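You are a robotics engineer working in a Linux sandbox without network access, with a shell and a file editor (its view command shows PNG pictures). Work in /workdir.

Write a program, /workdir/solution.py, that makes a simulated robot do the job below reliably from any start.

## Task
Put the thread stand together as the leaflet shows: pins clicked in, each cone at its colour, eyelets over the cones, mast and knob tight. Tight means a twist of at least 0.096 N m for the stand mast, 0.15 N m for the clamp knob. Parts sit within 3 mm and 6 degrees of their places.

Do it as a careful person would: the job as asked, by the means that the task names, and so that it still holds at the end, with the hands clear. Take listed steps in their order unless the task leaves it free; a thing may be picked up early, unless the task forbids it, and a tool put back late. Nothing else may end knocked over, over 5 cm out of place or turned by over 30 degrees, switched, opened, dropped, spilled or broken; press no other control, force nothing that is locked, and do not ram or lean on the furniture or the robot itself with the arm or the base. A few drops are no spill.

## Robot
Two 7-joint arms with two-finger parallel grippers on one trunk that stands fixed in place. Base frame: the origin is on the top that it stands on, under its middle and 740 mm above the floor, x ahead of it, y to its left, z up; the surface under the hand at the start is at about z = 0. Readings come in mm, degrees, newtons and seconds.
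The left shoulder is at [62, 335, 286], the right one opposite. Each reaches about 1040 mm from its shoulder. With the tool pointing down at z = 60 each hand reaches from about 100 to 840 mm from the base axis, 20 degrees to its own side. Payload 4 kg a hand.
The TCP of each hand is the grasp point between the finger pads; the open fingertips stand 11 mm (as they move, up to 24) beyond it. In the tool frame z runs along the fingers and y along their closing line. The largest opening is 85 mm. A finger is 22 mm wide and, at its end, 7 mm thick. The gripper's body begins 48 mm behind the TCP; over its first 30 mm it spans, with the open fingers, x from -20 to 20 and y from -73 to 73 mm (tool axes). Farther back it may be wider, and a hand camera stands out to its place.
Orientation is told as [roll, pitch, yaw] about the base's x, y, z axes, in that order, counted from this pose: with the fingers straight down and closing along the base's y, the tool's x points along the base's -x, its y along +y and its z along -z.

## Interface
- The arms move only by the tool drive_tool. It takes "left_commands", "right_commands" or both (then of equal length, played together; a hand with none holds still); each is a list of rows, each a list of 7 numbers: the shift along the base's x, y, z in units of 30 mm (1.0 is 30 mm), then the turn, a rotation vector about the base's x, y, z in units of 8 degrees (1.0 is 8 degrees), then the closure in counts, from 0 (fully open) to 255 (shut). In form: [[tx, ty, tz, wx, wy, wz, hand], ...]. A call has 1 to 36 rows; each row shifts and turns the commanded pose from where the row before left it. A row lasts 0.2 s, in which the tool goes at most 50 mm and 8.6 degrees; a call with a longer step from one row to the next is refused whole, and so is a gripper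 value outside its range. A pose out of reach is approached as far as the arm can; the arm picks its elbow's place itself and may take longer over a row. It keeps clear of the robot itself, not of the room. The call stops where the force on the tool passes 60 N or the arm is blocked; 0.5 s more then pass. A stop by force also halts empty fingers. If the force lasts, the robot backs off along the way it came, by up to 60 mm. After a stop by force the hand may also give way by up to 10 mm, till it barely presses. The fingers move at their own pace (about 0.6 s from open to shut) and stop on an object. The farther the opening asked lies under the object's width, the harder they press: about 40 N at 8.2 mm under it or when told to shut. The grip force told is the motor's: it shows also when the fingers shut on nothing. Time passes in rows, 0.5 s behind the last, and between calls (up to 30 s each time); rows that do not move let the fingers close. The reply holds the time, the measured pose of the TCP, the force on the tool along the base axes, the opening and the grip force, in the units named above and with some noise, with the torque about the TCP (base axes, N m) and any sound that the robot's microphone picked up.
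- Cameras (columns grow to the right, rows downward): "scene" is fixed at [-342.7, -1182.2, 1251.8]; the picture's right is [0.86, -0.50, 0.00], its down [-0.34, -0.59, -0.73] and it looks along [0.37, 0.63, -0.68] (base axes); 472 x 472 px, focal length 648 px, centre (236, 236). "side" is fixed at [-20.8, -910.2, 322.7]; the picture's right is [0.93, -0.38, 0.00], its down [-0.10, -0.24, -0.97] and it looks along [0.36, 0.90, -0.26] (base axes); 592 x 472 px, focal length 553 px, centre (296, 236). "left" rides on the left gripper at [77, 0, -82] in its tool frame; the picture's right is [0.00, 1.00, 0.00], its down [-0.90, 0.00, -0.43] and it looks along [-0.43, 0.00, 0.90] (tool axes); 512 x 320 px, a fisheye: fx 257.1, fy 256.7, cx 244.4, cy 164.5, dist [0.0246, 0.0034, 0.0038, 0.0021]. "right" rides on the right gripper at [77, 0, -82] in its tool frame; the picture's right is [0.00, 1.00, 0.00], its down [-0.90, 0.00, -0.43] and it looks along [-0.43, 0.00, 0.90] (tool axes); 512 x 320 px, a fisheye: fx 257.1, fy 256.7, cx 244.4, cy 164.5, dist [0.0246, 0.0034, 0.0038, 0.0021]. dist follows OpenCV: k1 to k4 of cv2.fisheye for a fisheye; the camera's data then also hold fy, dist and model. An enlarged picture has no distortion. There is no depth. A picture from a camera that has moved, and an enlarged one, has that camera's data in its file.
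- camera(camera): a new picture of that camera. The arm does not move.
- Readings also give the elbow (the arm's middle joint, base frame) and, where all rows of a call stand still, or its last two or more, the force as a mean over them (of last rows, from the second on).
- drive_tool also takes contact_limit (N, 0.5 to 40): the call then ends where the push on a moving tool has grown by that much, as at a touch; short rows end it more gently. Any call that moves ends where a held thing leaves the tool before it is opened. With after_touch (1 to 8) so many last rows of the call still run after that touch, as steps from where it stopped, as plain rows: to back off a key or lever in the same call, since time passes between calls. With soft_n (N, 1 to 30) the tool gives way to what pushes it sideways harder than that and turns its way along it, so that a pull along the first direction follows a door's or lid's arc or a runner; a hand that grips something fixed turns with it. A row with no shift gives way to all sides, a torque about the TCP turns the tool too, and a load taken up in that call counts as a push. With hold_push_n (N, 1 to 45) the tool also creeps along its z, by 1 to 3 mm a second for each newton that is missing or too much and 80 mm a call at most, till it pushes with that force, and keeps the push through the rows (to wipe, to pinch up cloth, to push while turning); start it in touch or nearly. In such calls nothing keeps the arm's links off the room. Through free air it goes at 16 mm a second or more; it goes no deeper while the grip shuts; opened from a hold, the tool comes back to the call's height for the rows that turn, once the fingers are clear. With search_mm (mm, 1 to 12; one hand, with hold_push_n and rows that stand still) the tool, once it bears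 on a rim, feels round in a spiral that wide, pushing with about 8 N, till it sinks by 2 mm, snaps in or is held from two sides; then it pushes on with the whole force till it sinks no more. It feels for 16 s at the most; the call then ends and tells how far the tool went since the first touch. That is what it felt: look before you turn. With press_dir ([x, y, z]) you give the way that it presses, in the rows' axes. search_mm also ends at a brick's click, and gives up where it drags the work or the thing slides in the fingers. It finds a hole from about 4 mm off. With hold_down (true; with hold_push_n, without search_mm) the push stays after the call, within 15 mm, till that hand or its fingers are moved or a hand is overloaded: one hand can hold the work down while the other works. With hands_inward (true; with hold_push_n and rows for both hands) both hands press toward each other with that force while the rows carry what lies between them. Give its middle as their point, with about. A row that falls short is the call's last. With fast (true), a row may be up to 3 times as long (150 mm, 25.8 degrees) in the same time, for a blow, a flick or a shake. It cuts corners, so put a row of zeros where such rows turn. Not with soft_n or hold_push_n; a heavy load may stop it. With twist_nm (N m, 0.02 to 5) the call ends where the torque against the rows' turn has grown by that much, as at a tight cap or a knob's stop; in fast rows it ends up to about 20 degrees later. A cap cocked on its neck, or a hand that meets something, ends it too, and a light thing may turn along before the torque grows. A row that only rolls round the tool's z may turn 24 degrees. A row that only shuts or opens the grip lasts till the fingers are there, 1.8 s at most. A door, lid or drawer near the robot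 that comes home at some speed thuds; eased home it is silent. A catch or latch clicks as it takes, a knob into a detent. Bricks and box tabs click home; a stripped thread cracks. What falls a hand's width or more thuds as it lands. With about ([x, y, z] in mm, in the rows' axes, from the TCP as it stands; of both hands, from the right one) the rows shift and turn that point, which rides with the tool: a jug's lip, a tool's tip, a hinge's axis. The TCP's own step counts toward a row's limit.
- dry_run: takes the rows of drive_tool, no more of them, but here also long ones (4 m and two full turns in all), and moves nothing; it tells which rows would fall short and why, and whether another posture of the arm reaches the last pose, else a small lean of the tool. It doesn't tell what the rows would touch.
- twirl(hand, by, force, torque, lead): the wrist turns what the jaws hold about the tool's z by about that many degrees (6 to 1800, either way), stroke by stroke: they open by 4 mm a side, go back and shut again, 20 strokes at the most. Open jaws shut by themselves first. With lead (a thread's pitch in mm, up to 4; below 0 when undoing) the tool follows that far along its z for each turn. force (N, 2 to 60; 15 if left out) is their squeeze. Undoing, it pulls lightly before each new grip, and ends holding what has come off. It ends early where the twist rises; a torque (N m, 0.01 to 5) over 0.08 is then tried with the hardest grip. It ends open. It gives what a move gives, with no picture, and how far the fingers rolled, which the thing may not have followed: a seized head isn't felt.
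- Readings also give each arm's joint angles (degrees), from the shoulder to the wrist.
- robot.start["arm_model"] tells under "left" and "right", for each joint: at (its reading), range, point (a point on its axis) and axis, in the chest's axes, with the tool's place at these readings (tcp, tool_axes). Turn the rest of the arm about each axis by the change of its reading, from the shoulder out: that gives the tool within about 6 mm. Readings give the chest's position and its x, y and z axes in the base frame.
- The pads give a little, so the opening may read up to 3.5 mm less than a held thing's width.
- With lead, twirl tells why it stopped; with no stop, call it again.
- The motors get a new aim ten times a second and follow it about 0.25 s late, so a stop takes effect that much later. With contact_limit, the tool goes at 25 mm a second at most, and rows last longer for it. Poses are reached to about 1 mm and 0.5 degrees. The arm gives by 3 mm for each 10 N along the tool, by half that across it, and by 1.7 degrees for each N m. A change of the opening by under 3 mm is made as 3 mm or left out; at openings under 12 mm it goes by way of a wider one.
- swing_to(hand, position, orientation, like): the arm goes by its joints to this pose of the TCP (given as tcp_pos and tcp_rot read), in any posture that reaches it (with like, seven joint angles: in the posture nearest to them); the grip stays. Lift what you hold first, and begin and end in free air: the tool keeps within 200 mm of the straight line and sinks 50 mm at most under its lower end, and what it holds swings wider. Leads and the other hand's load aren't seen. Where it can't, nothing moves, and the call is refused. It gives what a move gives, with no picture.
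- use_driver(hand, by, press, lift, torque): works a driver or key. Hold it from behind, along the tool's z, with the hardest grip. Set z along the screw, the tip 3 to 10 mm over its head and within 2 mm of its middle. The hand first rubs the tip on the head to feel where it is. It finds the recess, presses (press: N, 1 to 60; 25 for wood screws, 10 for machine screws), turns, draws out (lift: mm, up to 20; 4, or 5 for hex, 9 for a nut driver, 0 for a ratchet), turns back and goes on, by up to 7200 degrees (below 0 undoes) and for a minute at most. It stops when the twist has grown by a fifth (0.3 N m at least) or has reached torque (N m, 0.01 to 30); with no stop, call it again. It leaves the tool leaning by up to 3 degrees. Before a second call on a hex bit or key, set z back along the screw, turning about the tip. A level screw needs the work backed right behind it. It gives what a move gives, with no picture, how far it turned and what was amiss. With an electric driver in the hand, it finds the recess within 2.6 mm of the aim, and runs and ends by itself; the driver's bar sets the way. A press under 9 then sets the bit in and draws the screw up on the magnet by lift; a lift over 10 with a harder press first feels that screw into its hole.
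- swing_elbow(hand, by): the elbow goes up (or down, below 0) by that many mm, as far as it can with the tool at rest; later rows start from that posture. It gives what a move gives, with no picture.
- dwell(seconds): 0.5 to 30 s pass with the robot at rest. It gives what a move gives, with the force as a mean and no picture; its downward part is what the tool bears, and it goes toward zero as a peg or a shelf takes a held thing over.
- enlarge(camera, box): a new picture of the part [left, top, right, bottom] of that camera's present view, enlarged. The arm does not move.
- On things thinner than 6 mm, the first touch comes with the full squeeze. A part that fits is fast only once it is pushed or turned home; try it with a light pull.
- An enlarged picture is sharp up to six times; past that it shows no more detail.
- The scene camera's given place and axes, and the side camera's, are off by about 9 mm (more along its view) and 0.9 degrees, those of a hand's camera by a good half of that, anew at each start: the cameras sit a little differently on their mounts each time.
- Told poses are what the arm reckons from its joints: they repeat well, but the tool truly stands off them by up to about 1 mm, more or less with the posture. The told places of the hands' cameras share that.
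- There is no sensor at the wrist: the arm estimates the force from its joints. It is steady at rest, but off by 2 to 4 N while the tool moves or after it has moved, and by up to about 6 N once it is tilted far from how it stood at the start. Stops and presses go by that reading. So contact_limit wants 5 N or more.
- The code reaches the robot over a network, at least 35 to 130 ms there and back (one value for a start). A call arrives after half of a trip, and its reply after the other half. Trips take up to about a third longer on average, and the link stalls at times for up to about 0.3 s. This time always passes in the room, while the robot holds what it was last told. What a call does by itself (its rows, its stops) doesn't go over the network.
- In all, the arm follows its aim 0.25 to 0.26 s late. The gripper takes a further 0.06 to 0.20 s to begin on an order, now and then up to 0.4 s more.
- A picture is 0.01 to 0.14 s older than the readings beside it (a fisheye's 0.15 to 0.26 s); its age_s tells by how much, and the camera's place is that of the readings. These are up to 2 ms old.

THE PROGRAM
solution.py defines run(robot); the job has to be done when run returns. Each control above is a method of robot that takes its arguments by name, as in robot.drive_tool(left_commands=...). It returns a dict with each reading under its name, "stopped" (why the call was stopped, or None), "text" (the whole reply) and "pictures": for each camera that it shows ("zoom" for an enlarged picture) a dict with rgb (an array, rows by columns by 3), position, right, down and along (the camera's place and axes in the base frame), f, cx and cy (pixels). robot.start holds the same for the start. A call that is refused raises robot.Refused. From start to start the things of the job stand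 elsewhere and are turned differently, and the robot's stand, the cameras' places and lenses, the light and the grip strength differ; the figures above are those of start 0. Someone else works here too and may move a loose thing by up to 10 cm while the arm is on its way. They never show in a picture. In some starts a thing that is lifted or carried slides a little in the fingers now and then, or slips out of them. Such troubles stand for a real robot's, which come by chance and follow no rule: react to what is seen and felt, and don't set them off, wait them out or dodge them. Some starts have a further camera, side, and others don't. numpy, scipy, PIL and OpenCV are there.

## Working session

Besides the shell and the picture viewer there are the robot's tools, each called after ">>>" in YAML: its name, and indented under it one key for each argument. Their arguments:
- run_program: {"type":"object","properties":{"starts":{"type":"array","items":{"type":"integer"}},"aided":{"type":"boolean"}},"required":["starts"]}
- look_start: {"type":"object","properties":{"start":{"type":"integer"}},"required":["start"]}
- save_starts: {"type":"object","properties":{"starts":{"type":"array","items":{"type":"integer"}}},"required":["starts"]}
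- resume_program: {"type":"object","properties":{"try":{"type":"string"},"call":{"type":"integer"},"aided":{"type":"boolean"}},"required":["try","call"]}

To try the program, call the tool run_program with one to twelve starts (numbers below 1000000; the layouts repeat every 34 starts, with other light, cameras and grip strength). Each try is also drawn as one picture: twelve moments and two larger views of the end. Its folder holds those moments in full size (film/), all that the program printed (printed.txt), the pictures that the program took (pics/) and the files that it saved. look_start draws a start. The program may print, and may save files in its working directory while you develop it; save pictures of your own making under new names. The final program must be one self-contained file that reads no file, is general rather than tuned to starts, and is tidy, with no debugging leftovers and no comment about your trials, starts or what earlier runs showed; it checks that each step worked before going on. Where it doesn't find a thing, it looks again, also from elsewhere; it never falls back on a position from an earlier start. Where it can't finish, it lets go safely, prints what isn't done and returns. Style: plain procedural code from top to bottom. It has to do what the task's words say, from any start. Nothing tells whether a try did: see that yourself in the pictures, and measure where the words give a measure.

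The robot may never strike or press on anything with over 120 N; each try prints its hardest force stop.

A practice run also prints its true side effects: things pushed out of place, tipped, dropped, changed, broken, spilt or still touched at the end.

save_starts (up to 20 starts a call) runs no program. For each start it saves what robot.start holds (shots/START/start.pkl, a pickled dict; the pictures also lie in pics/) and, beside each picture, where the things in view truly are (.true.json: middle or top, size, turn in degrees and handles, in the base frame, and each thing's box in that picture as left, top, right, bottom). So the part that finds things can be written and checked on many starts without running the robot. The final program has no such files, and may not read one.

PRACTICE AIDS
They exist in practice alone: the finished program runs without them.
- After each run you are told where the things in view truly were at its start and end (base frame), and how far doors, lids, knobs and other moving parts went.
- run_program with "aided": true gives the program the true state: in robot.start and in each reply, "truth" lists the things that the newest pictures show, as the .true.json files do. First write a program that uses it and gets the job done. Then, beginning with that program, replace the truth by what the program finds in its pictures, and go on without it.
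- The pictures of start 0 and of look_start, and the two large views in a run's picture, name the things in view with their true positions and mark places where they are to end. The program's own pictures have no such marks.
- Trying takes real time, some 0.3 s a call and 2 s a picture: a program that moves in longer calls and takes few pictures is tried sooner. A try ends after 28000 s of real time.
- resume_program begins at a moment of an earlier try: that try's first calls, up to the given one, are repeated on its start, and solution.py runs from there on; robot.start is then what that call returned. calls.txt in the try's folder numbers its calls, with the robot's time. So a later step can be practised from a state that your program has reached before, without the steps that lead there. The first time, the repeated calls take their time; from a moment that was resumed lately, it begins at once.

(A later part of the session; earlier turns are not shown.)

>>> run_program:
  starts: [200,201,202,203,204,205,206,207,208,209,210,211]

```text
start 200: the program ran to its end; ended at 6424 s after 2469 calls; force stops 0; side effects: none; picture: runs/060_start200/film.png
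truly, at the start (base frame, mm): stand base middle [347.0, -127.0, 17.0], turned -91.0 degrees; felt pad middle [220.0, -240.0, 5.0], turned -124.0 degrees; cone insert middle [532.0, 122.0, 22.0], turned 65.0 degrees; thread cone middle [346.0, 351.0, 54.0], turned -70.0 degrees; felt pad middle [323.0, -464.0, 5.0], turned -17.0 degrees; cone insert middle [142.0, 233.0, 22.0], turned 160.0 degrees; thread cone middle [416.0, 110.0, 54.0], turned -79.0 degrees; felt pad middle [373.0, -374.0, 5.0], turned -81.0 degrees; cone insert middle [438.0, 322.0, 22.0], turned -88.0 degrees; thread cone middle [241.0, 180.0, 54.0], turned 28.0 degrees; felt pad middle [300.0, -621.0, 5.0], turned -109.0 degrees; cone insert middle [243.0, -13.0, 22.0], turned 4.0 degrees; thread cone middle [380.0, 192.0, 54.0], turned -104.0 degrees; guide bar middle [464.0, -100.0, 5.0], turned -90.0 degrees; spool pin middle [495.0, -310.0, 56.0], turned 0.0 degrees; spool pin middle [495.0, -355.0, 56.0], turned 0.0 degrees
truly, at the end (base frame, mm): 
the pad at the red mark: the pad slipped out of the right hand
the pad at the red mark: the pad is not where it was
the insert at the yellow mark: the insert slipped out of the left hand
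the insert at the blue mark: no hand can take the insert
the insert at the blue mark: no hand can take the insert
the insert at the blue mark: no hand can take the insert
the insert at the blue mark: no hand can take the insert
the insert at the blue mark: no hand can take the insert
the insert at the blue mark: the insert is not where it was
the insert at the blue mark: no hand can take the insert
the insert at the blue mark: no hand can take the insert
the insert at the blue mark: the insert is not where it was
the insert at the blue mark: the insert is not where it was
the insert at the blue mark: the insert is not where it was
the insert at the blue mark: no hand can take the insert
not done: the insert at the blue mark, the red cone, the green cone, the yellow cone, the blue cone, the mast, the guide bar, the knob

start 201: the program ran to its end; ended at 1505 s after 744 calls; force stops 0; side effects: none; picture: runs/060_start201/film.png
truly, at the start (base frame, mm): stand base middle [307.0, -4.0, 17.0], turned -90.0 degrees; felt pad middle [190.0, -334.0, 5.0], turned -94.0 degrees; cone insert middle [149.0, 16.0, 22.0], turned 45.0 degrees; thread cone middle [388.0, 394.0, 54.0], turned -89.0 degrees; felt pad middle [315.0, -467.0, 5.0], turned -23.0 degrees; cone insert middle [421.0, 481.0, 22.0], turned 69.0 degrees; thread cone middle [437.0, 219.0, 54.0], turned 106.0 degrees; felt pad middle [91.0, -87.0, 5.0], turned -137.0 degrees; cone insert middle [591.0, 240.0, 22.0], turned -143.0 degrees; thread cone middle [298.0, 379.0, 54.0], turned -86.0 degrees; felt pad middle [337.0, -294.0, 5.0], turned 115.0 degrees; cone insert middle [298.0, 233.0, 22.0], turned 98.0 degrees; thread cone middle [435.0, 310.0, 54.0], turned 165.0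 degrees; guide bar middle [458.0, -10.0, 5.0], turned -86.0 degrees; spool pin middle [495.0, -210.0, 56.0], turned 0.0 degrees; spool pin middle [495.0, -255.0, 56.0], turned 0.0 degrees
truly, at the end (base frame, mm): stand base middle [307.0, -4.0, 17.0], turned -90.0 degrees; felt pad middle [293.0, -44.0, 25.0], turned -111.0 degrees; cone insert middle [294.0, -124.0, 51.0], turned 60.0 degrees; thread cone middle [293.0, 116.0, 83.0], turned -120.0 degrees; felt pad middle [294.0, 37.0, 25.0], turned 70.0 degrees; cone insert middle [294.0, 116.0, 51.0], turned -23.0 degrees; thread cone middle [293.0, 35.0, 83.0], turned 91.0 degrees; felt pad middle [293.0, -123.0, 25.0], turned -150.0 degrees; cone insert middle [294.0, 37.0, 51.0], turned 83.0 degrees; thread cone middle [293.0, -45.0, 83.0], turned -161.0 degrees; felt pad middle [293.0, 116.0, 25.0], turned 128.0 degrees; cone insert middle [293.0, -43.0, 51.0], turned 98.0 degrees; thread cone middle [294.0, -124.0, 83.0], turned 90.0 degrees; guide bar middle [324.0, -5.0, 225.0], turned -89.0 degrees; spool pin middle [294.0, 116.0, 55.0], turned -30.0 degrees; spool pin middle [293.0, 36.0, 55.0], turned -30.0 degrees

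start 202: the program ran to its end; ended at 1435 s after 737 calls; force stops 0; side effects: none; picture: runs/060_start202/film.png
truly, at the start (base frame, mm): stand base middle [335.0, 30.0, 17.0], turned -90.0 degrees; felt pad middle [386.0, -452.0, 5.0], turned -177.0 degrees; cone insert middle [185.0, 44.0, 22.0], turned -110.0 degrees; thread cone middle [467.0, 467.0, 54.0], turned 5.0 degrees; felt pad middle [108.0, -105.0, 5.0], turned 44.0 degrees; cone insert middle [151.0, 323.0, 22.0], turned -8.0 degrees; thread cone middle [457.0, 240.0, 54.0], turned 4.0 degrees; felt pad middle [212.0, -87.0, 5.0], turned 83.0 degrees; cone insert middle [337.0, 319.0, 22.0], turned 31.0 degrees; thread cone middle [370.0, 430.0, 54.0], turned 123.0 degrees; felt pad middle [410.0, -349.0, 5.0], turned 113.0 degrees; cone insert middle [185.0, 173.0, 22.0], turned -41.0 degrees; thread cone middle [472.0, 334.0, 54.0], turned 127.0 degrees; guide bar middle [458.0, 51.0, 5.0], turned -89.0 degrees; spool pin middle [495.0, -160.0, 56.0], turned 0.0 degrees; spool pin middle [495.0, -205.0, 56.0], turned 0.0 degrees
truly, at the end (base frame, mm): stand base middle [335.0, 30.0, 17.0], turned -90.0 degrees; felt pad middle [321.0, 150.0, 25.0], turned -102.0 degrees; cone insert middle [322.0, 150.0, 51.0], turned -126.0 degrees; thread cone middle [322.0, 149.0, 83.0], turned -40.0 degrees; felt pad middle [321.0, -90.0, 25.0], turned 73.0 degrees; cone insert middle [321.0, -89.0, 51.0], turned 67.0 degrees; thread cone middle [321.0, 69.0, 83.0], turned 4.0 degrees; felt pad middle [321.0, 70.0, 25.0], turned 67.0 degrees; cone insert middle [321.0, -10.0, 51.0], turned -59.0 degrees; thread cone middle [321.0, -11.0, 83.0], turned 48.0 degrees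; felt pad middle [321.0, -10.0, 25.0], turned -52.0 degrees; cone insert middle [321.0, 70.0, 51.0], turned -57.0 degrees; thread cone middle [321.0, -90.0, 83.0], turned 67.0 degrees; guide bar middle [351.0, 30.0, 225.0], turned -90.0 degrees; spool pin middle [321.0, 150.0, 55.0], turned -30.0 degrees; spool pin middle [321.0, 70.0, 55.0], turned -30.0 degrees

start 203: the program ran to its end; ended at 1482 s after 743 calls; force stops 0; side effects: none; picture: runs/060_start203/film.png
truly, at the start (base frame, mm): stand base middle [289.0, 30.0, 17.0], turned -89.0 degrees; felt pad middle [295.0, -303.0, 5.0], turned 160.0 degrees; cone insert middle [233.0, 448.0, 22.0], turned -87.0 degrees; thread cone middle [397.0, 416.0, 54.0], turned -10.0 degrees; felt pad middle [347.0, -202.0, 5.0], turned 152.0 degrees; cone insert middle [192.0, 254.0, 22.0], turned -100.0 degrees; thread cone middle [323.0, 265.0, 54.0], turned -90.0 degrees; felt pad middle [86.0, -182.0, 5.0], turned -93.0 degrees; cone insert middle [129.0, -3.0, 22.0], turned -24.0 degrees; thread cone middle [180.0, 371.0, 54.0], turned -27.0 degrees; felt pad middle [310.0, -433.0, 5.0], turned -164.0 degrees; cone insert middle [136.0, 162.0, 22.0], turned -163.0 degrees; thread cone middle [422.0, 283.0, 54.0], turned -40.0 degrees; guide bar middle [427.0, 53.0, 5.0], turned -90.0 degrees; spool pin middle [445.0, -160.0, 56.0], turned 0.0 degrees; spool pin middle [445.0, -205.0, 56.0], turned 0.0 degrees
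truly, at the end (base frame, mm): stand base middle [290.0, 30.0, 17.0], turned -88.0 degrees; felt pad middle [275.0, 70.0, 25.0], turned 177.0 degrees; cone insert middle [277.0, -10.0, 51.0], turned -175.0 degrees; thread cone middle [273.0, 150.0, 83.0], turned -69.0 degrees; felt pad middle [273.0, 150.0, 25.0], turned 152.0 degrees; cone insert middle [272.0, 150.0, 51.0], turned -83.0 degrees; thread cone middle [274.0, 70.0, 83.0], turned -134.0 degrees; felt pad middle [279.0, -90.0, 25.0], turned -108.0 degrees; cone insert middle [279.0, -89.0, 51.0], turned 26.0 degrees; thread cone middle [277.0, -10.0, 83.0], turned -101.0 degrees; felt pad middle [277.0, -10.0, 25.0], turned -85.0 degrees; cone insert middle [275.0, 70.0, 51.0], turned 179.0 degrees; thread cone middle [279.0, -90.0, 83.0], turned -99.0 degrees; guide bar middle [307.0, 31.0, 225.0], turned -88.0 degrees; spool pin middle [273.0, 150.0, 55.0], turned -29.0 degrees; spool pin middle [275.0, 70.0, 55.0], turned -29.0 degrees
the pin at the yellow mark: the pin slipped out of the right hand

start 204: the program ran to its end; ended at 1482 s after 713 calls; force stops 0; side effects: none; picture: runs/060_start204/film.png
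truly, at the start (base frame, mm): stand base middle [216.0, 14.0, 17.0], turned 52.0 degrees; felt pad middle [388.0, -282.0, 5.0], turned -48.0 degrees; cone insert middle [240.0, 320.0, 22.0], turned 89.0 degrees; thread cone middle [425.0, 405.0, 54.0], turned -7.0 degrees; felt pad middle [217.0, -375.0, 5.0], turned -36.0 degrees; cone insert middle [210.0, 241.0, 22.0], turned -120.0 degrees; thread cone middle [564.0, 153.0, 54.0], turned 84.0 degrees; felt pad middle [211.0, -244.0, 5.0], turned -50.0 degrees; cone insert middle [464.0, 321.0, 22.0], turned 19.0 degrees; thread cone middle [256.0, 397.0, 54.0], turned -129.0 degrees; felt pad middle [330.0, -455.0, 5.0], turned 40.0 degrees; cone insert middle [537.0, 298.0, 22.0], turned -7.0 degrees; thread cone middle [446.0, 186.0, 54.0], turned 76.0 degrees; guide bar middle [460.0, -2.0, 5.0], turned -94.0 degrees; spool pin middle [495.0, -210.0, 56.0], turned 0.0 degrees; spool pin middle [495.0, -255.0, 56.0], turned 0.0 degrees
truly, at the end (base frame, mm): stand base middle [216.0, 15.0, 17.0], turned 52.0 degrees; felt pad middle [154.0, -88.0, 25.0], turned 20.0 degrees; cone insert middle [301.0, 101.0, 51.0], turned 51.0 degrees; thread cone middle [154.0, -88.0, 83.0], turned -105.0 degrees; felt pad middle [301.0, 101.0, 25.0], turned -15.0 degrees; cone insert middle [252.0, 38.0, 51.0], turned -126.0 degrees; thread cone middle [203.0, -25.0, 83.0], turned 2.0 degrees; felt pad middle [203.0, -25.0, 25.0], turned -72.0 degrees; cone insert middle [203.0, -25.0, 51.0], turned -49.0 degrees; thread cone middle [252.0, 37.0, 83.0], turned 118.0 degrees; felt pad middle [252.0, 37.0, 25.0], turned 105.0 degrees; cone insert middle [154.0, -88.0, 51.0], turned -106.0 degrees; thread cone middle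 [301.0, 101.0, 83.0], turned -7.0 degrees; guide bar middle [203.0, 25.0, 225.0], turned 52.0 degrees; spool pin middle [154.0, -89.0, 55.0], turned -8.0 degrees; spool pin middle [203.0, -25.0, 55.0], turned -23.0 degrees
the pad at the green mark: the pad is not where it was

start 205: the program ran to its end; ended at 1754 s after 847 calls; force stops 0; side effects: none; picture: runs/060_start205/film.png
truly, at the start (base frame, mm): stand base middle [288.0, 71.0, 17.0], turned -90.0 degrees; felt pad middle [74.0, -197.0, 5.0], turned 18.0 degrees; cone insert middle [305.0, 367.0, 22.0], turned -55.0 degrees; thread cone middle [469.0, 471.0, 54.0], turned -38.0 degrees; felt pad middle [180.0, -327.0, 5.0], turned -16.0 degrees; cone insert middle [150.0, 93.0, 22.0], turned -27.0 degrees; thread cone middle [266.0, 293.0, 54.0], turned 8.0 degrees; felt pad middle [218.0, -211.0, 5.0], turned 3.0 degrees; cone insert middle [150.0, 1.0, 22.0], turned -178.0 degrees; thread cone middle [168.0, 283.0, 54.0], turned 26.0 degrees; felt pad middle [112.0, -79.0, 5.0], turned -171.0 degrees; cone insert middle [150.0, 374.0, 22.0], turned -102.0 degrees; thread cone middle [430.0, 311.0, 54.0], turned -108.0 degrees; guide bar middle [416.0, 30.0, 5.0], turned 84.0 degrees; spool pin middle [445.0, -160.0, 56.0], turned 0.0 degrees; spool pin middle [445.0, -205.0, 56.0], turned 0.0 degrees
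truly, at the end (base frame, mm): stand base middle [288.0, 71.0, 17.0], turned -90.0 degrees; felt pad middle [274.0, -49.0, 25.0], turned -71.0 degrees; cone insert middle [275.0, 192.0, 51.0], turned -146.0 degrees; thread cone middle [275.0, 192.0, 83.0], turned -84.0 degrees; felt pad middle [275.0, 31.0, 25.0], turned -107.0 degrees; cone insert middle [274.0, 111.0, 51.0], turned -151.0 degrees; thread cone middle [275.0, 111.0, 83.0], turned 3.0 degrees; felt pad middle [275.0, 191.0, 25.0], turned 33.0 degrees; cone insert middle [274.0, 31.0, 51.0], turned -150.0 degrees; thread cone middle [273.0, 32.0, 83.0], turned 69.0 degrees; felt pad middle [274.0, 111.0, 25.0], turned -140.0 degrees; cone insert middle [273.0, -49.0, 51.0], turned 168.0 degrees; thread cone middle [273.0, -49.0, 83.0], turned -169.0 degrees; guide bar middle [305.0, 70.0, 225.0], turned -89.0 degrees; spool pin middle [275.0, 191.0, 55.0], turned -15.0 degrees; spool pin middle [274.0, 111.0, 55.0], turned -16.0 degrees
the insert at the red mark: the insert is not where it was
the green cone: the green cone slipped out of the right hand

start 206: the program ran to its end; ended at 1309 s after 675 calls; force stops 0; side effects: none; picture: runs/060_start206/film.png
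truly, at the start (base frame, mm): stand base middle [335.0, 80.0, 17.0], turned -90.0 degrees; felt pad middle [290.0, -293.0, 5.0], turned -124.0 degrees; cone insert middle [204.0, 188.0, 22.0], turned -39.0 degrees; thread cone middle [366.0, 535.0, 54.0], turned 103.0 degrees; felt pad middle [625.0, -297.0, 5.0], turned 156.0 degrees; cone insert middle [154.0, 277.0, 22.0], turned 62.0 degrees; thread cone middle [366.0, 306.0, 54.0], turned 84.0 degrees; felt pad middle [354.0, -183.0, 5.0], turned -168.0 degrees; cone insert middle [196.0, 123.0, 22.0], turned -46.0 degrees; thread cone middle [163.0, 434.0, 54.0], turned -14.0 degrees; felt pad middle [285.0, -439.0, 5.0], turned -68.0 degrees; cone insert middle [280.0, 294.0, 22.0], turned 51.0 degrees; thread cone middle [476.0, 302.0, 54.0], turned 166.0 degrees; guide bar middle [470.0, 108.0, 5.0], turned -87.0 degrees; spool pin middle [495.0, -110.0, 56.0], turned 0.0 degrees; spool pin middle [495.0, -155.0, 56.0], turned 0.0 degrees
truly, at the end (base frame, mm): stand base middle [335.0, 80.0, 17.0], turned -90.0 degrees; felt pad middle [322.0, 39.0, 25.0], turned -113.0 degrees; cone insert middle [322.0, 120.0, 51.0], turned -55.0 degrees; thread cone middle [322.0, 199.0, 83.0], turned 43.0 degrees; felt pad middle [322.0, 200.0, 25.0], turned -129.0 degrees; cone insert middle [322.0, -40.0, 51.0], turned 138.0 degrees; thread cone middle [322.0, 119.0, 83.0], turned 24.0 degrees; felt pad middle [322.0, 119.0, 25.0], turned -153.0 degrees; cone insert middle [322.0, 200.0, 51.0], turned -62.0 degrees; thread cone middle [321.0, 39.0, 83.0], turned -119.0 degrees; felt pad middle [322.0, -40.0, 25.0], turned 23.0 degrees; cone insert middle [321.0, 40.0, 51.0], turned 66.0 degrees; thread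 cone middle [321.0, -40.0, 83.0], turned 106.0 degrees; guide bar middle [352.0, 80.0, 225.0], turned -91.0 degrees; spool pin middle [322.0, 200.0, 55.0], turned -15.0 degrees; spool pin middle [321.0, 120.0, 55.0], turned -30.0 degrees

start 207: the program ran to its end; ended at 1467 s after 726 calls; force stops 0; side effects: none; picture: runs/060_start207/film.png
truly, at the start (base frame, mm): stand base middle [333.0, -21.0, 17.0], turned -91.0 degrees; felt pad middle [270.0, -363.0, 5.0], turned 56.0 degrees; cone insert middle [166.0, 115.0, 22.0], turned -168.0 degrees; thread cone middle [460.0, 515.0, 54.0], turned -154.0 degrees; felt pad middle [406.0, -267.0, 5.0], turned 120.0 degrees; cone insert middle [190.0, 347.0, 22.0], turned -64.0 degrees; thread cone middle [457.0, 182.0, 54.0], turned -89.0 degrees; felt pad middle [675.0, -408.0, 5.0], turned 36.0 degrees; cone insert middle [201.0, 248.0, 22.0], turned -8.0 degrees; thread cone middle [275.0, 447.0, 54.0], turned 72.0 degrees; felt pad middle [136.0, -58.0, 5.0], turned 132.0 degrees; cone insert middle [405.0, 415.0, 22.0], turned 35.0 degrees; thread cone middle [421.0, 285.0, 54.0], turned -147.0 degrees; guide bar middle [461.0, 6.0, 5.0], turned -87.0 degrees; spool pin middle [495.0, -210.0, 56.0], turned 0.0 degrees; spool pin middle [495.0, -255.0, 56.0], turned 0.0 degrees
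truly, at the end (base frame, mm): stand base middle [333.0, -21.0, 17.0], turned -91.0 degrees; felt pad middle [317.0, -141.0, 25.0], turned 57.0 degrees; cone insert middle [319.0, 19.0, 51.0], turned 176.0 degrees; thread cone middle [321.0, 99.0, 83.0], turned 130.0 degrees; felt pad middle [320.0, 19.0, 25.0], turned 162.0 degrees; cone insert middle [316.0, -141.0, 51.0], turned 47.0 degrees; thread cone middle [319.0, 19.0, 83.0], turned -136.0 degrees; felt pad middle [321.0, 99.0, 25.0], turned 92.0 degrees; cone insert middle [318.0, -60.0, 51.0], turned -23.0 degrees; thread cone middle [317.0, -61.0, 83.0], turned -19.0 degrees; felt pad middle [318.0, -61.0, 25.0], turned 147.0 degrees; cone insert middle [321.0, 99.0, 51.0], turned -44.0 degrees; thread cone middle [316.0, -142.0, 83.0], turned 152.0 degrees; guide bar middle [349.0, -22.0, 225.0], turned -90.0 degrees; spool pin middle [321.0, 99.0, 55.0], turned -35.0 degrees; spool pin middle [320.0, 19.0, 55.0], turned -31.0 degrees
the pad at the blue mark: the pad is not where it was

start 208: the program ran to its end; ended at 1403 s after 705 calls; force stops 0; side effects: none; picture: runs/060_start208/film.png
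truly, at the start (base frame, mm): stand base middle [304.0, 101.0, 17.0], turned -78.0 degrees; felt pad middle [387.0, -127.0, 5.0], turned -77.0 degrees; cone insert middle [606.0, 329.0, 22.0], turned 113.0 degrees; thread cone middle [506.0, 515.0, 54.0], turned 61.0 degrees; felt pad middle [364.0, -243.0, 5.0], turned 33.0 degrees; cone insert middle [479.0, 409.0, 22.0], turned -65.0 degrees; thread cone middle [467.0, 245.0, 54.0], turned -5.0 degrees; felt pad middle [149.0, -385.0, 5.0], turned -172.0 degrees; cone insert middle [219.0, 345.0, 22.0], turned 115.0 degrees; thread cone middle [302.0, 494.0, 54.0], turned -104.0 degrees; felt pad middle [413.0, -363.0, 5.0], turned -154.0 degrees; cone insert middle [539.0, 332.0, 22.0], turned 60.0 degrees; thread cone middle [418.0, 338.0, 54.0], turned -10.0 degrees; guide bar middle [470.0, 64.0, 5.0], turned 82.0 degrees; spool pin middle [495.0, -160.0, 56.0], turned 0.0 degrees; spool pin middle [495.0, -205.0, 56.0], turned 0.0 degrees
truly, at the end (base frame, mm): stand base middle [304.0, 101.0, 17.0], turned -78.0 degrees; felt pad middle [266.0, 216.0, 25.0], turned -52.0 degrees; cone insert middle [299.0, 59.0, 51.0], turned 95.0 degrees; thread cone middle [267.0, 216.0, 83.0], turned -1.0 degrees; felt pad middle [283.0, 138.0, 25.0], turned 45.0 degrees; cone insert middle [283.0, 138.0, 51.0], turned -144.0 degrees; thread cone middle [283.0, 137.0, 83.0], turned -38.0 degrees; felt pad middle [316.0, -20.0, 25.0], turned 170.0 degrees; cone insert middle [315.0, -19.0, 51.0], turned 110.0 degrees; thread cone middle [299.0, 59.0, 83.0], turned 178.0 degrees; felt pad middle [299.0, 60.0, 25.0], turned 53.0 degrees; cone insert middle [267.0, 216.0, 51.0], turned 26.0 degrees; thread cone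 middle [315.0, -19.0, 83.0], turned -59.0 degrees; guide bar middle [321.0, 104.0, 225.0], turned -79.0 degrees; spool pin middle [266.0, 216.0, 55.0], turned -18.0 degrees; spool pin middle [283.0, 137.0, 55.0], turned -33.0 degrees

start 209: the program ran to its end; ended at 2370 s after 1085 calls; force stops 0; side effects: none; picture: runs/060_start209/film.png
truly, at the start (base frame, mm): stand base middle [383.0, 5.0, 17.0], turned -179.0 degrees; felt pad middle [-91.0, 32.0, 5.0], turned 95.0 degrees; cone insert middle [501.0, 120.0, 22.0], turned 148.0 degrees; thread cone middle [839.0, -94.0, 54.0], turned 162.0 degrees; felt pad middle [186.0, -336.0, 5.0], turned 149.0 degrees; cone insert middle [759.0, 14.0, 22.0], turned -119.0 degrees; thread cone middle [632.0, -133.0, 54.0], turned -170.0 degrees; felt pad middle [250.0, 149.0, 5.0], turned 118.0 degrees; cone insert middle [473.0, 185.0, 22.0], turned -3.0 degrees; thread cone middle [652.0, 15.0, 54.0], turned -66.0 degrees; felt pad middle [158.0, 247.0, 5.0], turned -150.0 degrees; cone insert middle [722.0, 222.0, 22.0], turned 127.0 degrees; thread cone middle [720.0, -96.0, 54.0], turned -69.0 degrees; guide bar middle [450.0, -114.0, 5.0], turned 180.0 degrees; spool pin middle [240.0, -145.0, 56.0], turned -90.0 degrees; spool pin middle [195.0, -145.0, 56.0], turned -90.0 degrees
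truly, at the end (base frame, mm): stand base middle [383.0, 5.0, 17.0], turned -179.0 degrees; felt pad middle [263.0, 17.0, 25.0], turned -160.0 degrees; cone insert middle [423.0, 21.0, 51.0], turned -177.0 degrees; thread cone middle [503.0, 23.0, 83.0], turned 149.0 degrees; felt pad middle [343.0, 19.0, 25.0], turned -135.0 degrees; cone insert middle [263.0, 17.0, 51.0], turned 122.0 degrees; thread cone middle [423.0, 20.0, 83.0], turned -154.0 degrees; felt pad middle [503.0, 22.0, 25.0], turned 74.0 degrees; cone insert middle [503.0, 22.0, 51.0], turned -1.0 degrees; thread cone middle [344.0, 18.0, 83.0], turned -64.0 degrees; felt pad middle [423.0, 21.0, 25.0], turned -116.0 degrees; cone insert middle [343.0, 19.0, 51.0], turned 114.0 degrees; thread cone middle [263.0, 19.0, 83.0], turned 87.0 degrees; guide bar middle [383.0, -12.0, 225.0], turned -178.0 degrees; spool pin middle [503.0, 22.0, 55.0], turned -59.0 degrees; spool pin middle [423.0, 20.0, 55.0], turned -43.0 degrees
the pin at the yellow mark: the pin slipped out of the right hand
the pin at the yellow mark: the pin is not where it was
the pad at the yellow mark: the pad is not where it was
the blue cone: the blue cone is not where it was
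the knob: the knob does not get tight

start 210: the program ran to its end; ended at 1406 s after 721 calls; force stops 0; side effects: none; picture: runs/060_start210/film.png
truly, at the start (base frame, mm): stand base middle [285.0, 30.0, 17.0], turned -90.0 degrees; felt pad middle [353.0, -416.0, 5.0], turned -29.0 degrees; cone insert middle [202.0, 246.0, 22.0], turned -160.0 degrees; thread cone middle [449.0, 381.0, 54.0], turned 179.0 degrees; felt pad middle [282.0, -303.0, 5.0], turned 39.0 degrees; cone insert middle [315.0, 254.0, 22.0], turned 97.0 degrees; thread cone middle [396.0, 277.0, 54.0], turned -5.0 degrees; felt pad middle [76.0, -229.0, 5.0], turned -73.0 degrees; cone insert middle [138.0, 43.0, 22.0], turned 39.0 degrees; thread cone middle [207.0, 504.0, 54.0], turned -169.0 degrees; felt pad middle [231.0, -207.0, 5.0], turned -113.0 degrees; cone insert middle [489.0, 264.0, 22.0], turned -163.0 degrees; thread cone middle [272.0, 374.0, 54.0], turned 41.0 degrees; guide bar middle [430.0, 33.0, 5.0], turned -80.0 degrees; spool pin middle [445.0, -160.0, 56.0], turned 0.0 degrees; spool pin middle [445.0, -205.0, 56.0], turned 0.0 degrees
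truly, at the end (base frame, mm): stand base middle [285.0, 30.0, 17.0], turned -90.0 degrees; felt pad middle [271.0, 151.0, 25.0], turned 63.0 degrees; cone insert middle [271.0, -9.0, 51.0], turned -176.0 degrees; thread cone middle [271.0, 149.0, 83.0], turned 134.0 degrees; felt pad middle [271.0, -10.0, 25.0], turned 54.0 degrees; cone insert middle [271.0, 69.0, 51.0], turned 96.0 degrees; thread cone middle [272.0, 68.0, 83.0], turned -50.0 degrees; felt pad middle [271.0, -90.0, 25.0], turned -163.0 degrees; cone insert middle [271.0, -90.0, 51.0], turned 39.0 degrees; thread cone middle [271.0, -11.0, 83.0], turned 86.0 degrees; felt pad middle [271.0, 70.0, 25.0], turned -95.0 degrees; cone insert middle [271.0, 150.0, 51.0], turned 135.0 degrees; thread cone middle [270.0, -90.0, 83.0], turned -34.0 degrees; guide bar middle [302.0, 29.0, 225.0], turned -90.0 degrees; spool pin middle [271.0, 150.0, 55.0], turned -15.0 degrees; spool pin middle [271.0, 70.0, 55.0], turned -29.0 degrees

start 211: the program ran to its end; ended at 1678 s after 831 calls; force stops 0; side effects: none; picture: runs/060_start211/film.png
truly, at the start (base frame, mm): stand base middle [326.0, 104.0, 17.0], turned -93.0 degrees; felt pad middle [655.0, -180.0, 5.0], turned -49.0 degrees; cone insert middle [194.0, 106.0, 22.0], turned -103.0 degrees; thread cone middle [468.0, 556.0, 54.0], turned -145.0 degrees; felt pad middle [276.0, -294.0, 5.0], turned -166.0 degrees; cone insert middle [161.0, 180.0, 22.0], turned -170.0 degrees; thread cone middle [461.0, 332.0, 54.0], turned -4.0 degrees; felt pad middle [296.0, -138.0, 5.0], turned 114.0 degrees; cone insert middle [263.0, 343.0, 22.0], turned 104.0 degrees; thread cone middle [227.0, 494.0, 54.0], turned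 -95.0 degrees; felt pad middle [153.0, -12.0, 5.0], turned -90.0 degrees; cone insert middle [312.0, 424.0, 22.0], turned -64.0 degrees; thread cone middle [522.0, 429.0, 54.0], turned 123.0 degrees; guide bar middle [489.0, 100.0, 5.0], turned -88.0 degrees; spool pin middle [495.0, -110.0, 56.0], turned 0.0 degrees; spool pin middle [495.0, -155.0, 56.0], turned 0.0 degrees
truly, at the end (base frame, mm): stand base middle [326.0, 104.0, 17.0], turned -93.0 degrees; felt pad middle [315.0, 144.0, 25.0], turned 68.0 degrees; cone insert middle [319.0, 224.0, 51.0], turned -121.0 degrees; thread cone middle [318.0, 224.0, 83.0], turned 151.0 degrees; felt pad middle [311.0, 64.0, 25.0], turned -154.0 degrees; cone insert middle [311.0, 65.0, 51.0], turned 172.0 degrees; thread cone middle [314.0, 144.0, 83.0], turned -67.0 degrees; felt pad middle [320.0, 224.0, 25.0], turned 125.0 degrees; cone insert middle [306.0, -15.0, 51.0], turned 41.0 degrees; thread cone middle [310.0, 65.0, 83.0], turned 142.0 degrees; felt pad middle [306.0, -15.0, 25.0], turned -108.0 degrees; cone insert middle [315.0, 145.0, 51.0], turned -142.0 degrees; thread cone middle [305.0, -15.0, 83.0], turned 56.0 degrees; guide bar middle [343.0, 102.0, 225.0], turned -94.0 degrees; spool pin middle [320.0, 224.0, 55.0], turned 72.0 degrees; spool pin middle [315.0, 144.0, 55.0], turned -33.0 degrees
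the yellow cone: the yellow cone slipped out of the left hand
the knob: the right hand has no clear way
the knob: the right hand has no clear way
```

```bash
cd /workdir && ls runs | tail -15 && python3 dev/lastpics.py 060; cat runs/060_start200/printed.txt | tail -50; cat dev/seq.py; cat dev/lastpics.py
```

```text
058_start198
058_start199
059_start196
060_start200
060_start201
060_start202
060_start203
060_start204
060_start205
060_start206
060_start207
060_start208
060_start209
060_start210
060_start211
the pad at the red mark: the pad slipped out of the right hand
the pad at the red mark: the pad is not where it was
the insert at the yellow mark: the insert slipped out of the left hand
the insert at the blue mark: no hand can take the insert
the insert at the blue mark: no hand can take the insert
the insert at the blue mark: no hand can take the insert
the insert at the blue mark: no hand can take the insert
the insert at the blue mark: no hand can take the insert
the insert at the blue mark: the insert is not where it was
the insert at the blue mark: no hand can take the insert
the insert at the blue mark: no hand can take the insert
the insert at the blue mark: the insert is not where it was
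the insert at the blue mark: the insert is not where it was
the insert at the blue mark: the insert is not where it was
the insert at the blue mark: no hand can take the insert
not done: the insert at the blue mark, the red cone, the green cone, the yellow cone, the blue cone, the mast, the guide bar, the knob
import glob,os,cv2,sys,numpy as np
R='runs/'+sys.argv[1]; a,b=int(sys.argv[2]),int(sys.argv[3]); S=200
calls=[l.split() for l in open(R+'/calls.txt')]; ens=[int(c[0]) for c in calls if c[3]=='enlarge']
fs=sorted(glob.glob(R+'/pics/*_zoom.png'),key=lambda f:int(os.path.basename(f).split('_')[0]))
print(len(ens),len(fs),'cameras',[int(c[0]) for c in calls if c[3]=='camera'][8:24]); ims=[]
for n,f in zip(ens,fs):
    if a<=n<=b:
        im=cv2.imread(f); s=S/max(im.shape[:2]); im=cv2.resize(im,None,fx=s,fy=s,interpolation=cv2.INTER_AREA)[:S,:S]
        c=np.zeros((S,S,3),np.uint8); c[:im.shape[0],:im.shape[1]]=im; cv2.putText(c,str(n),(3,18),0,0.6,(0,255,255),2); ims.append(c)
ims=ims[:40]; ims+=[ims[0]*0]*(-len(ims)%8)
cv2.imwrite('tmp/m.png',np.vstack([np.hstack(ims[k:k+8]) for k in range(0,len(ims),8)]))
import glob,os,cv2,sys,numpy as np
ims=[]
for R in sorted(glob.glob(f'runs/{sys.argv[1]}_start*')):
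    fs=sorted(glob.glob(R+'/pics/*_zoom.png'),key=lambda f:int(os.path.basename(f).split('_')[0]))
    if len(fs)<2: continue
    im=cv2.imread(fs[-2]); s=330/max(im.shape[:2]); im=cv2.resize(im,None,fx=s,fy=s,interpolation=cv2.INTER_AREA)[:330,:330]
    c=np.zeros((330,330,3),np.uint8); c[:im.shape[0],:im.shape[1]]=im; cv2.putText(c,R[-3:],(3,20),0,0.7,(0,255,255),2); ims.append(c)
ims+=[ims[0]*0]*(-len(ims)%4)
cv2.imwrite('tmp/n.png',np.vstack([np.hstack(ims[k:k+4]) for k in range(0,len(ims),4)]))
```

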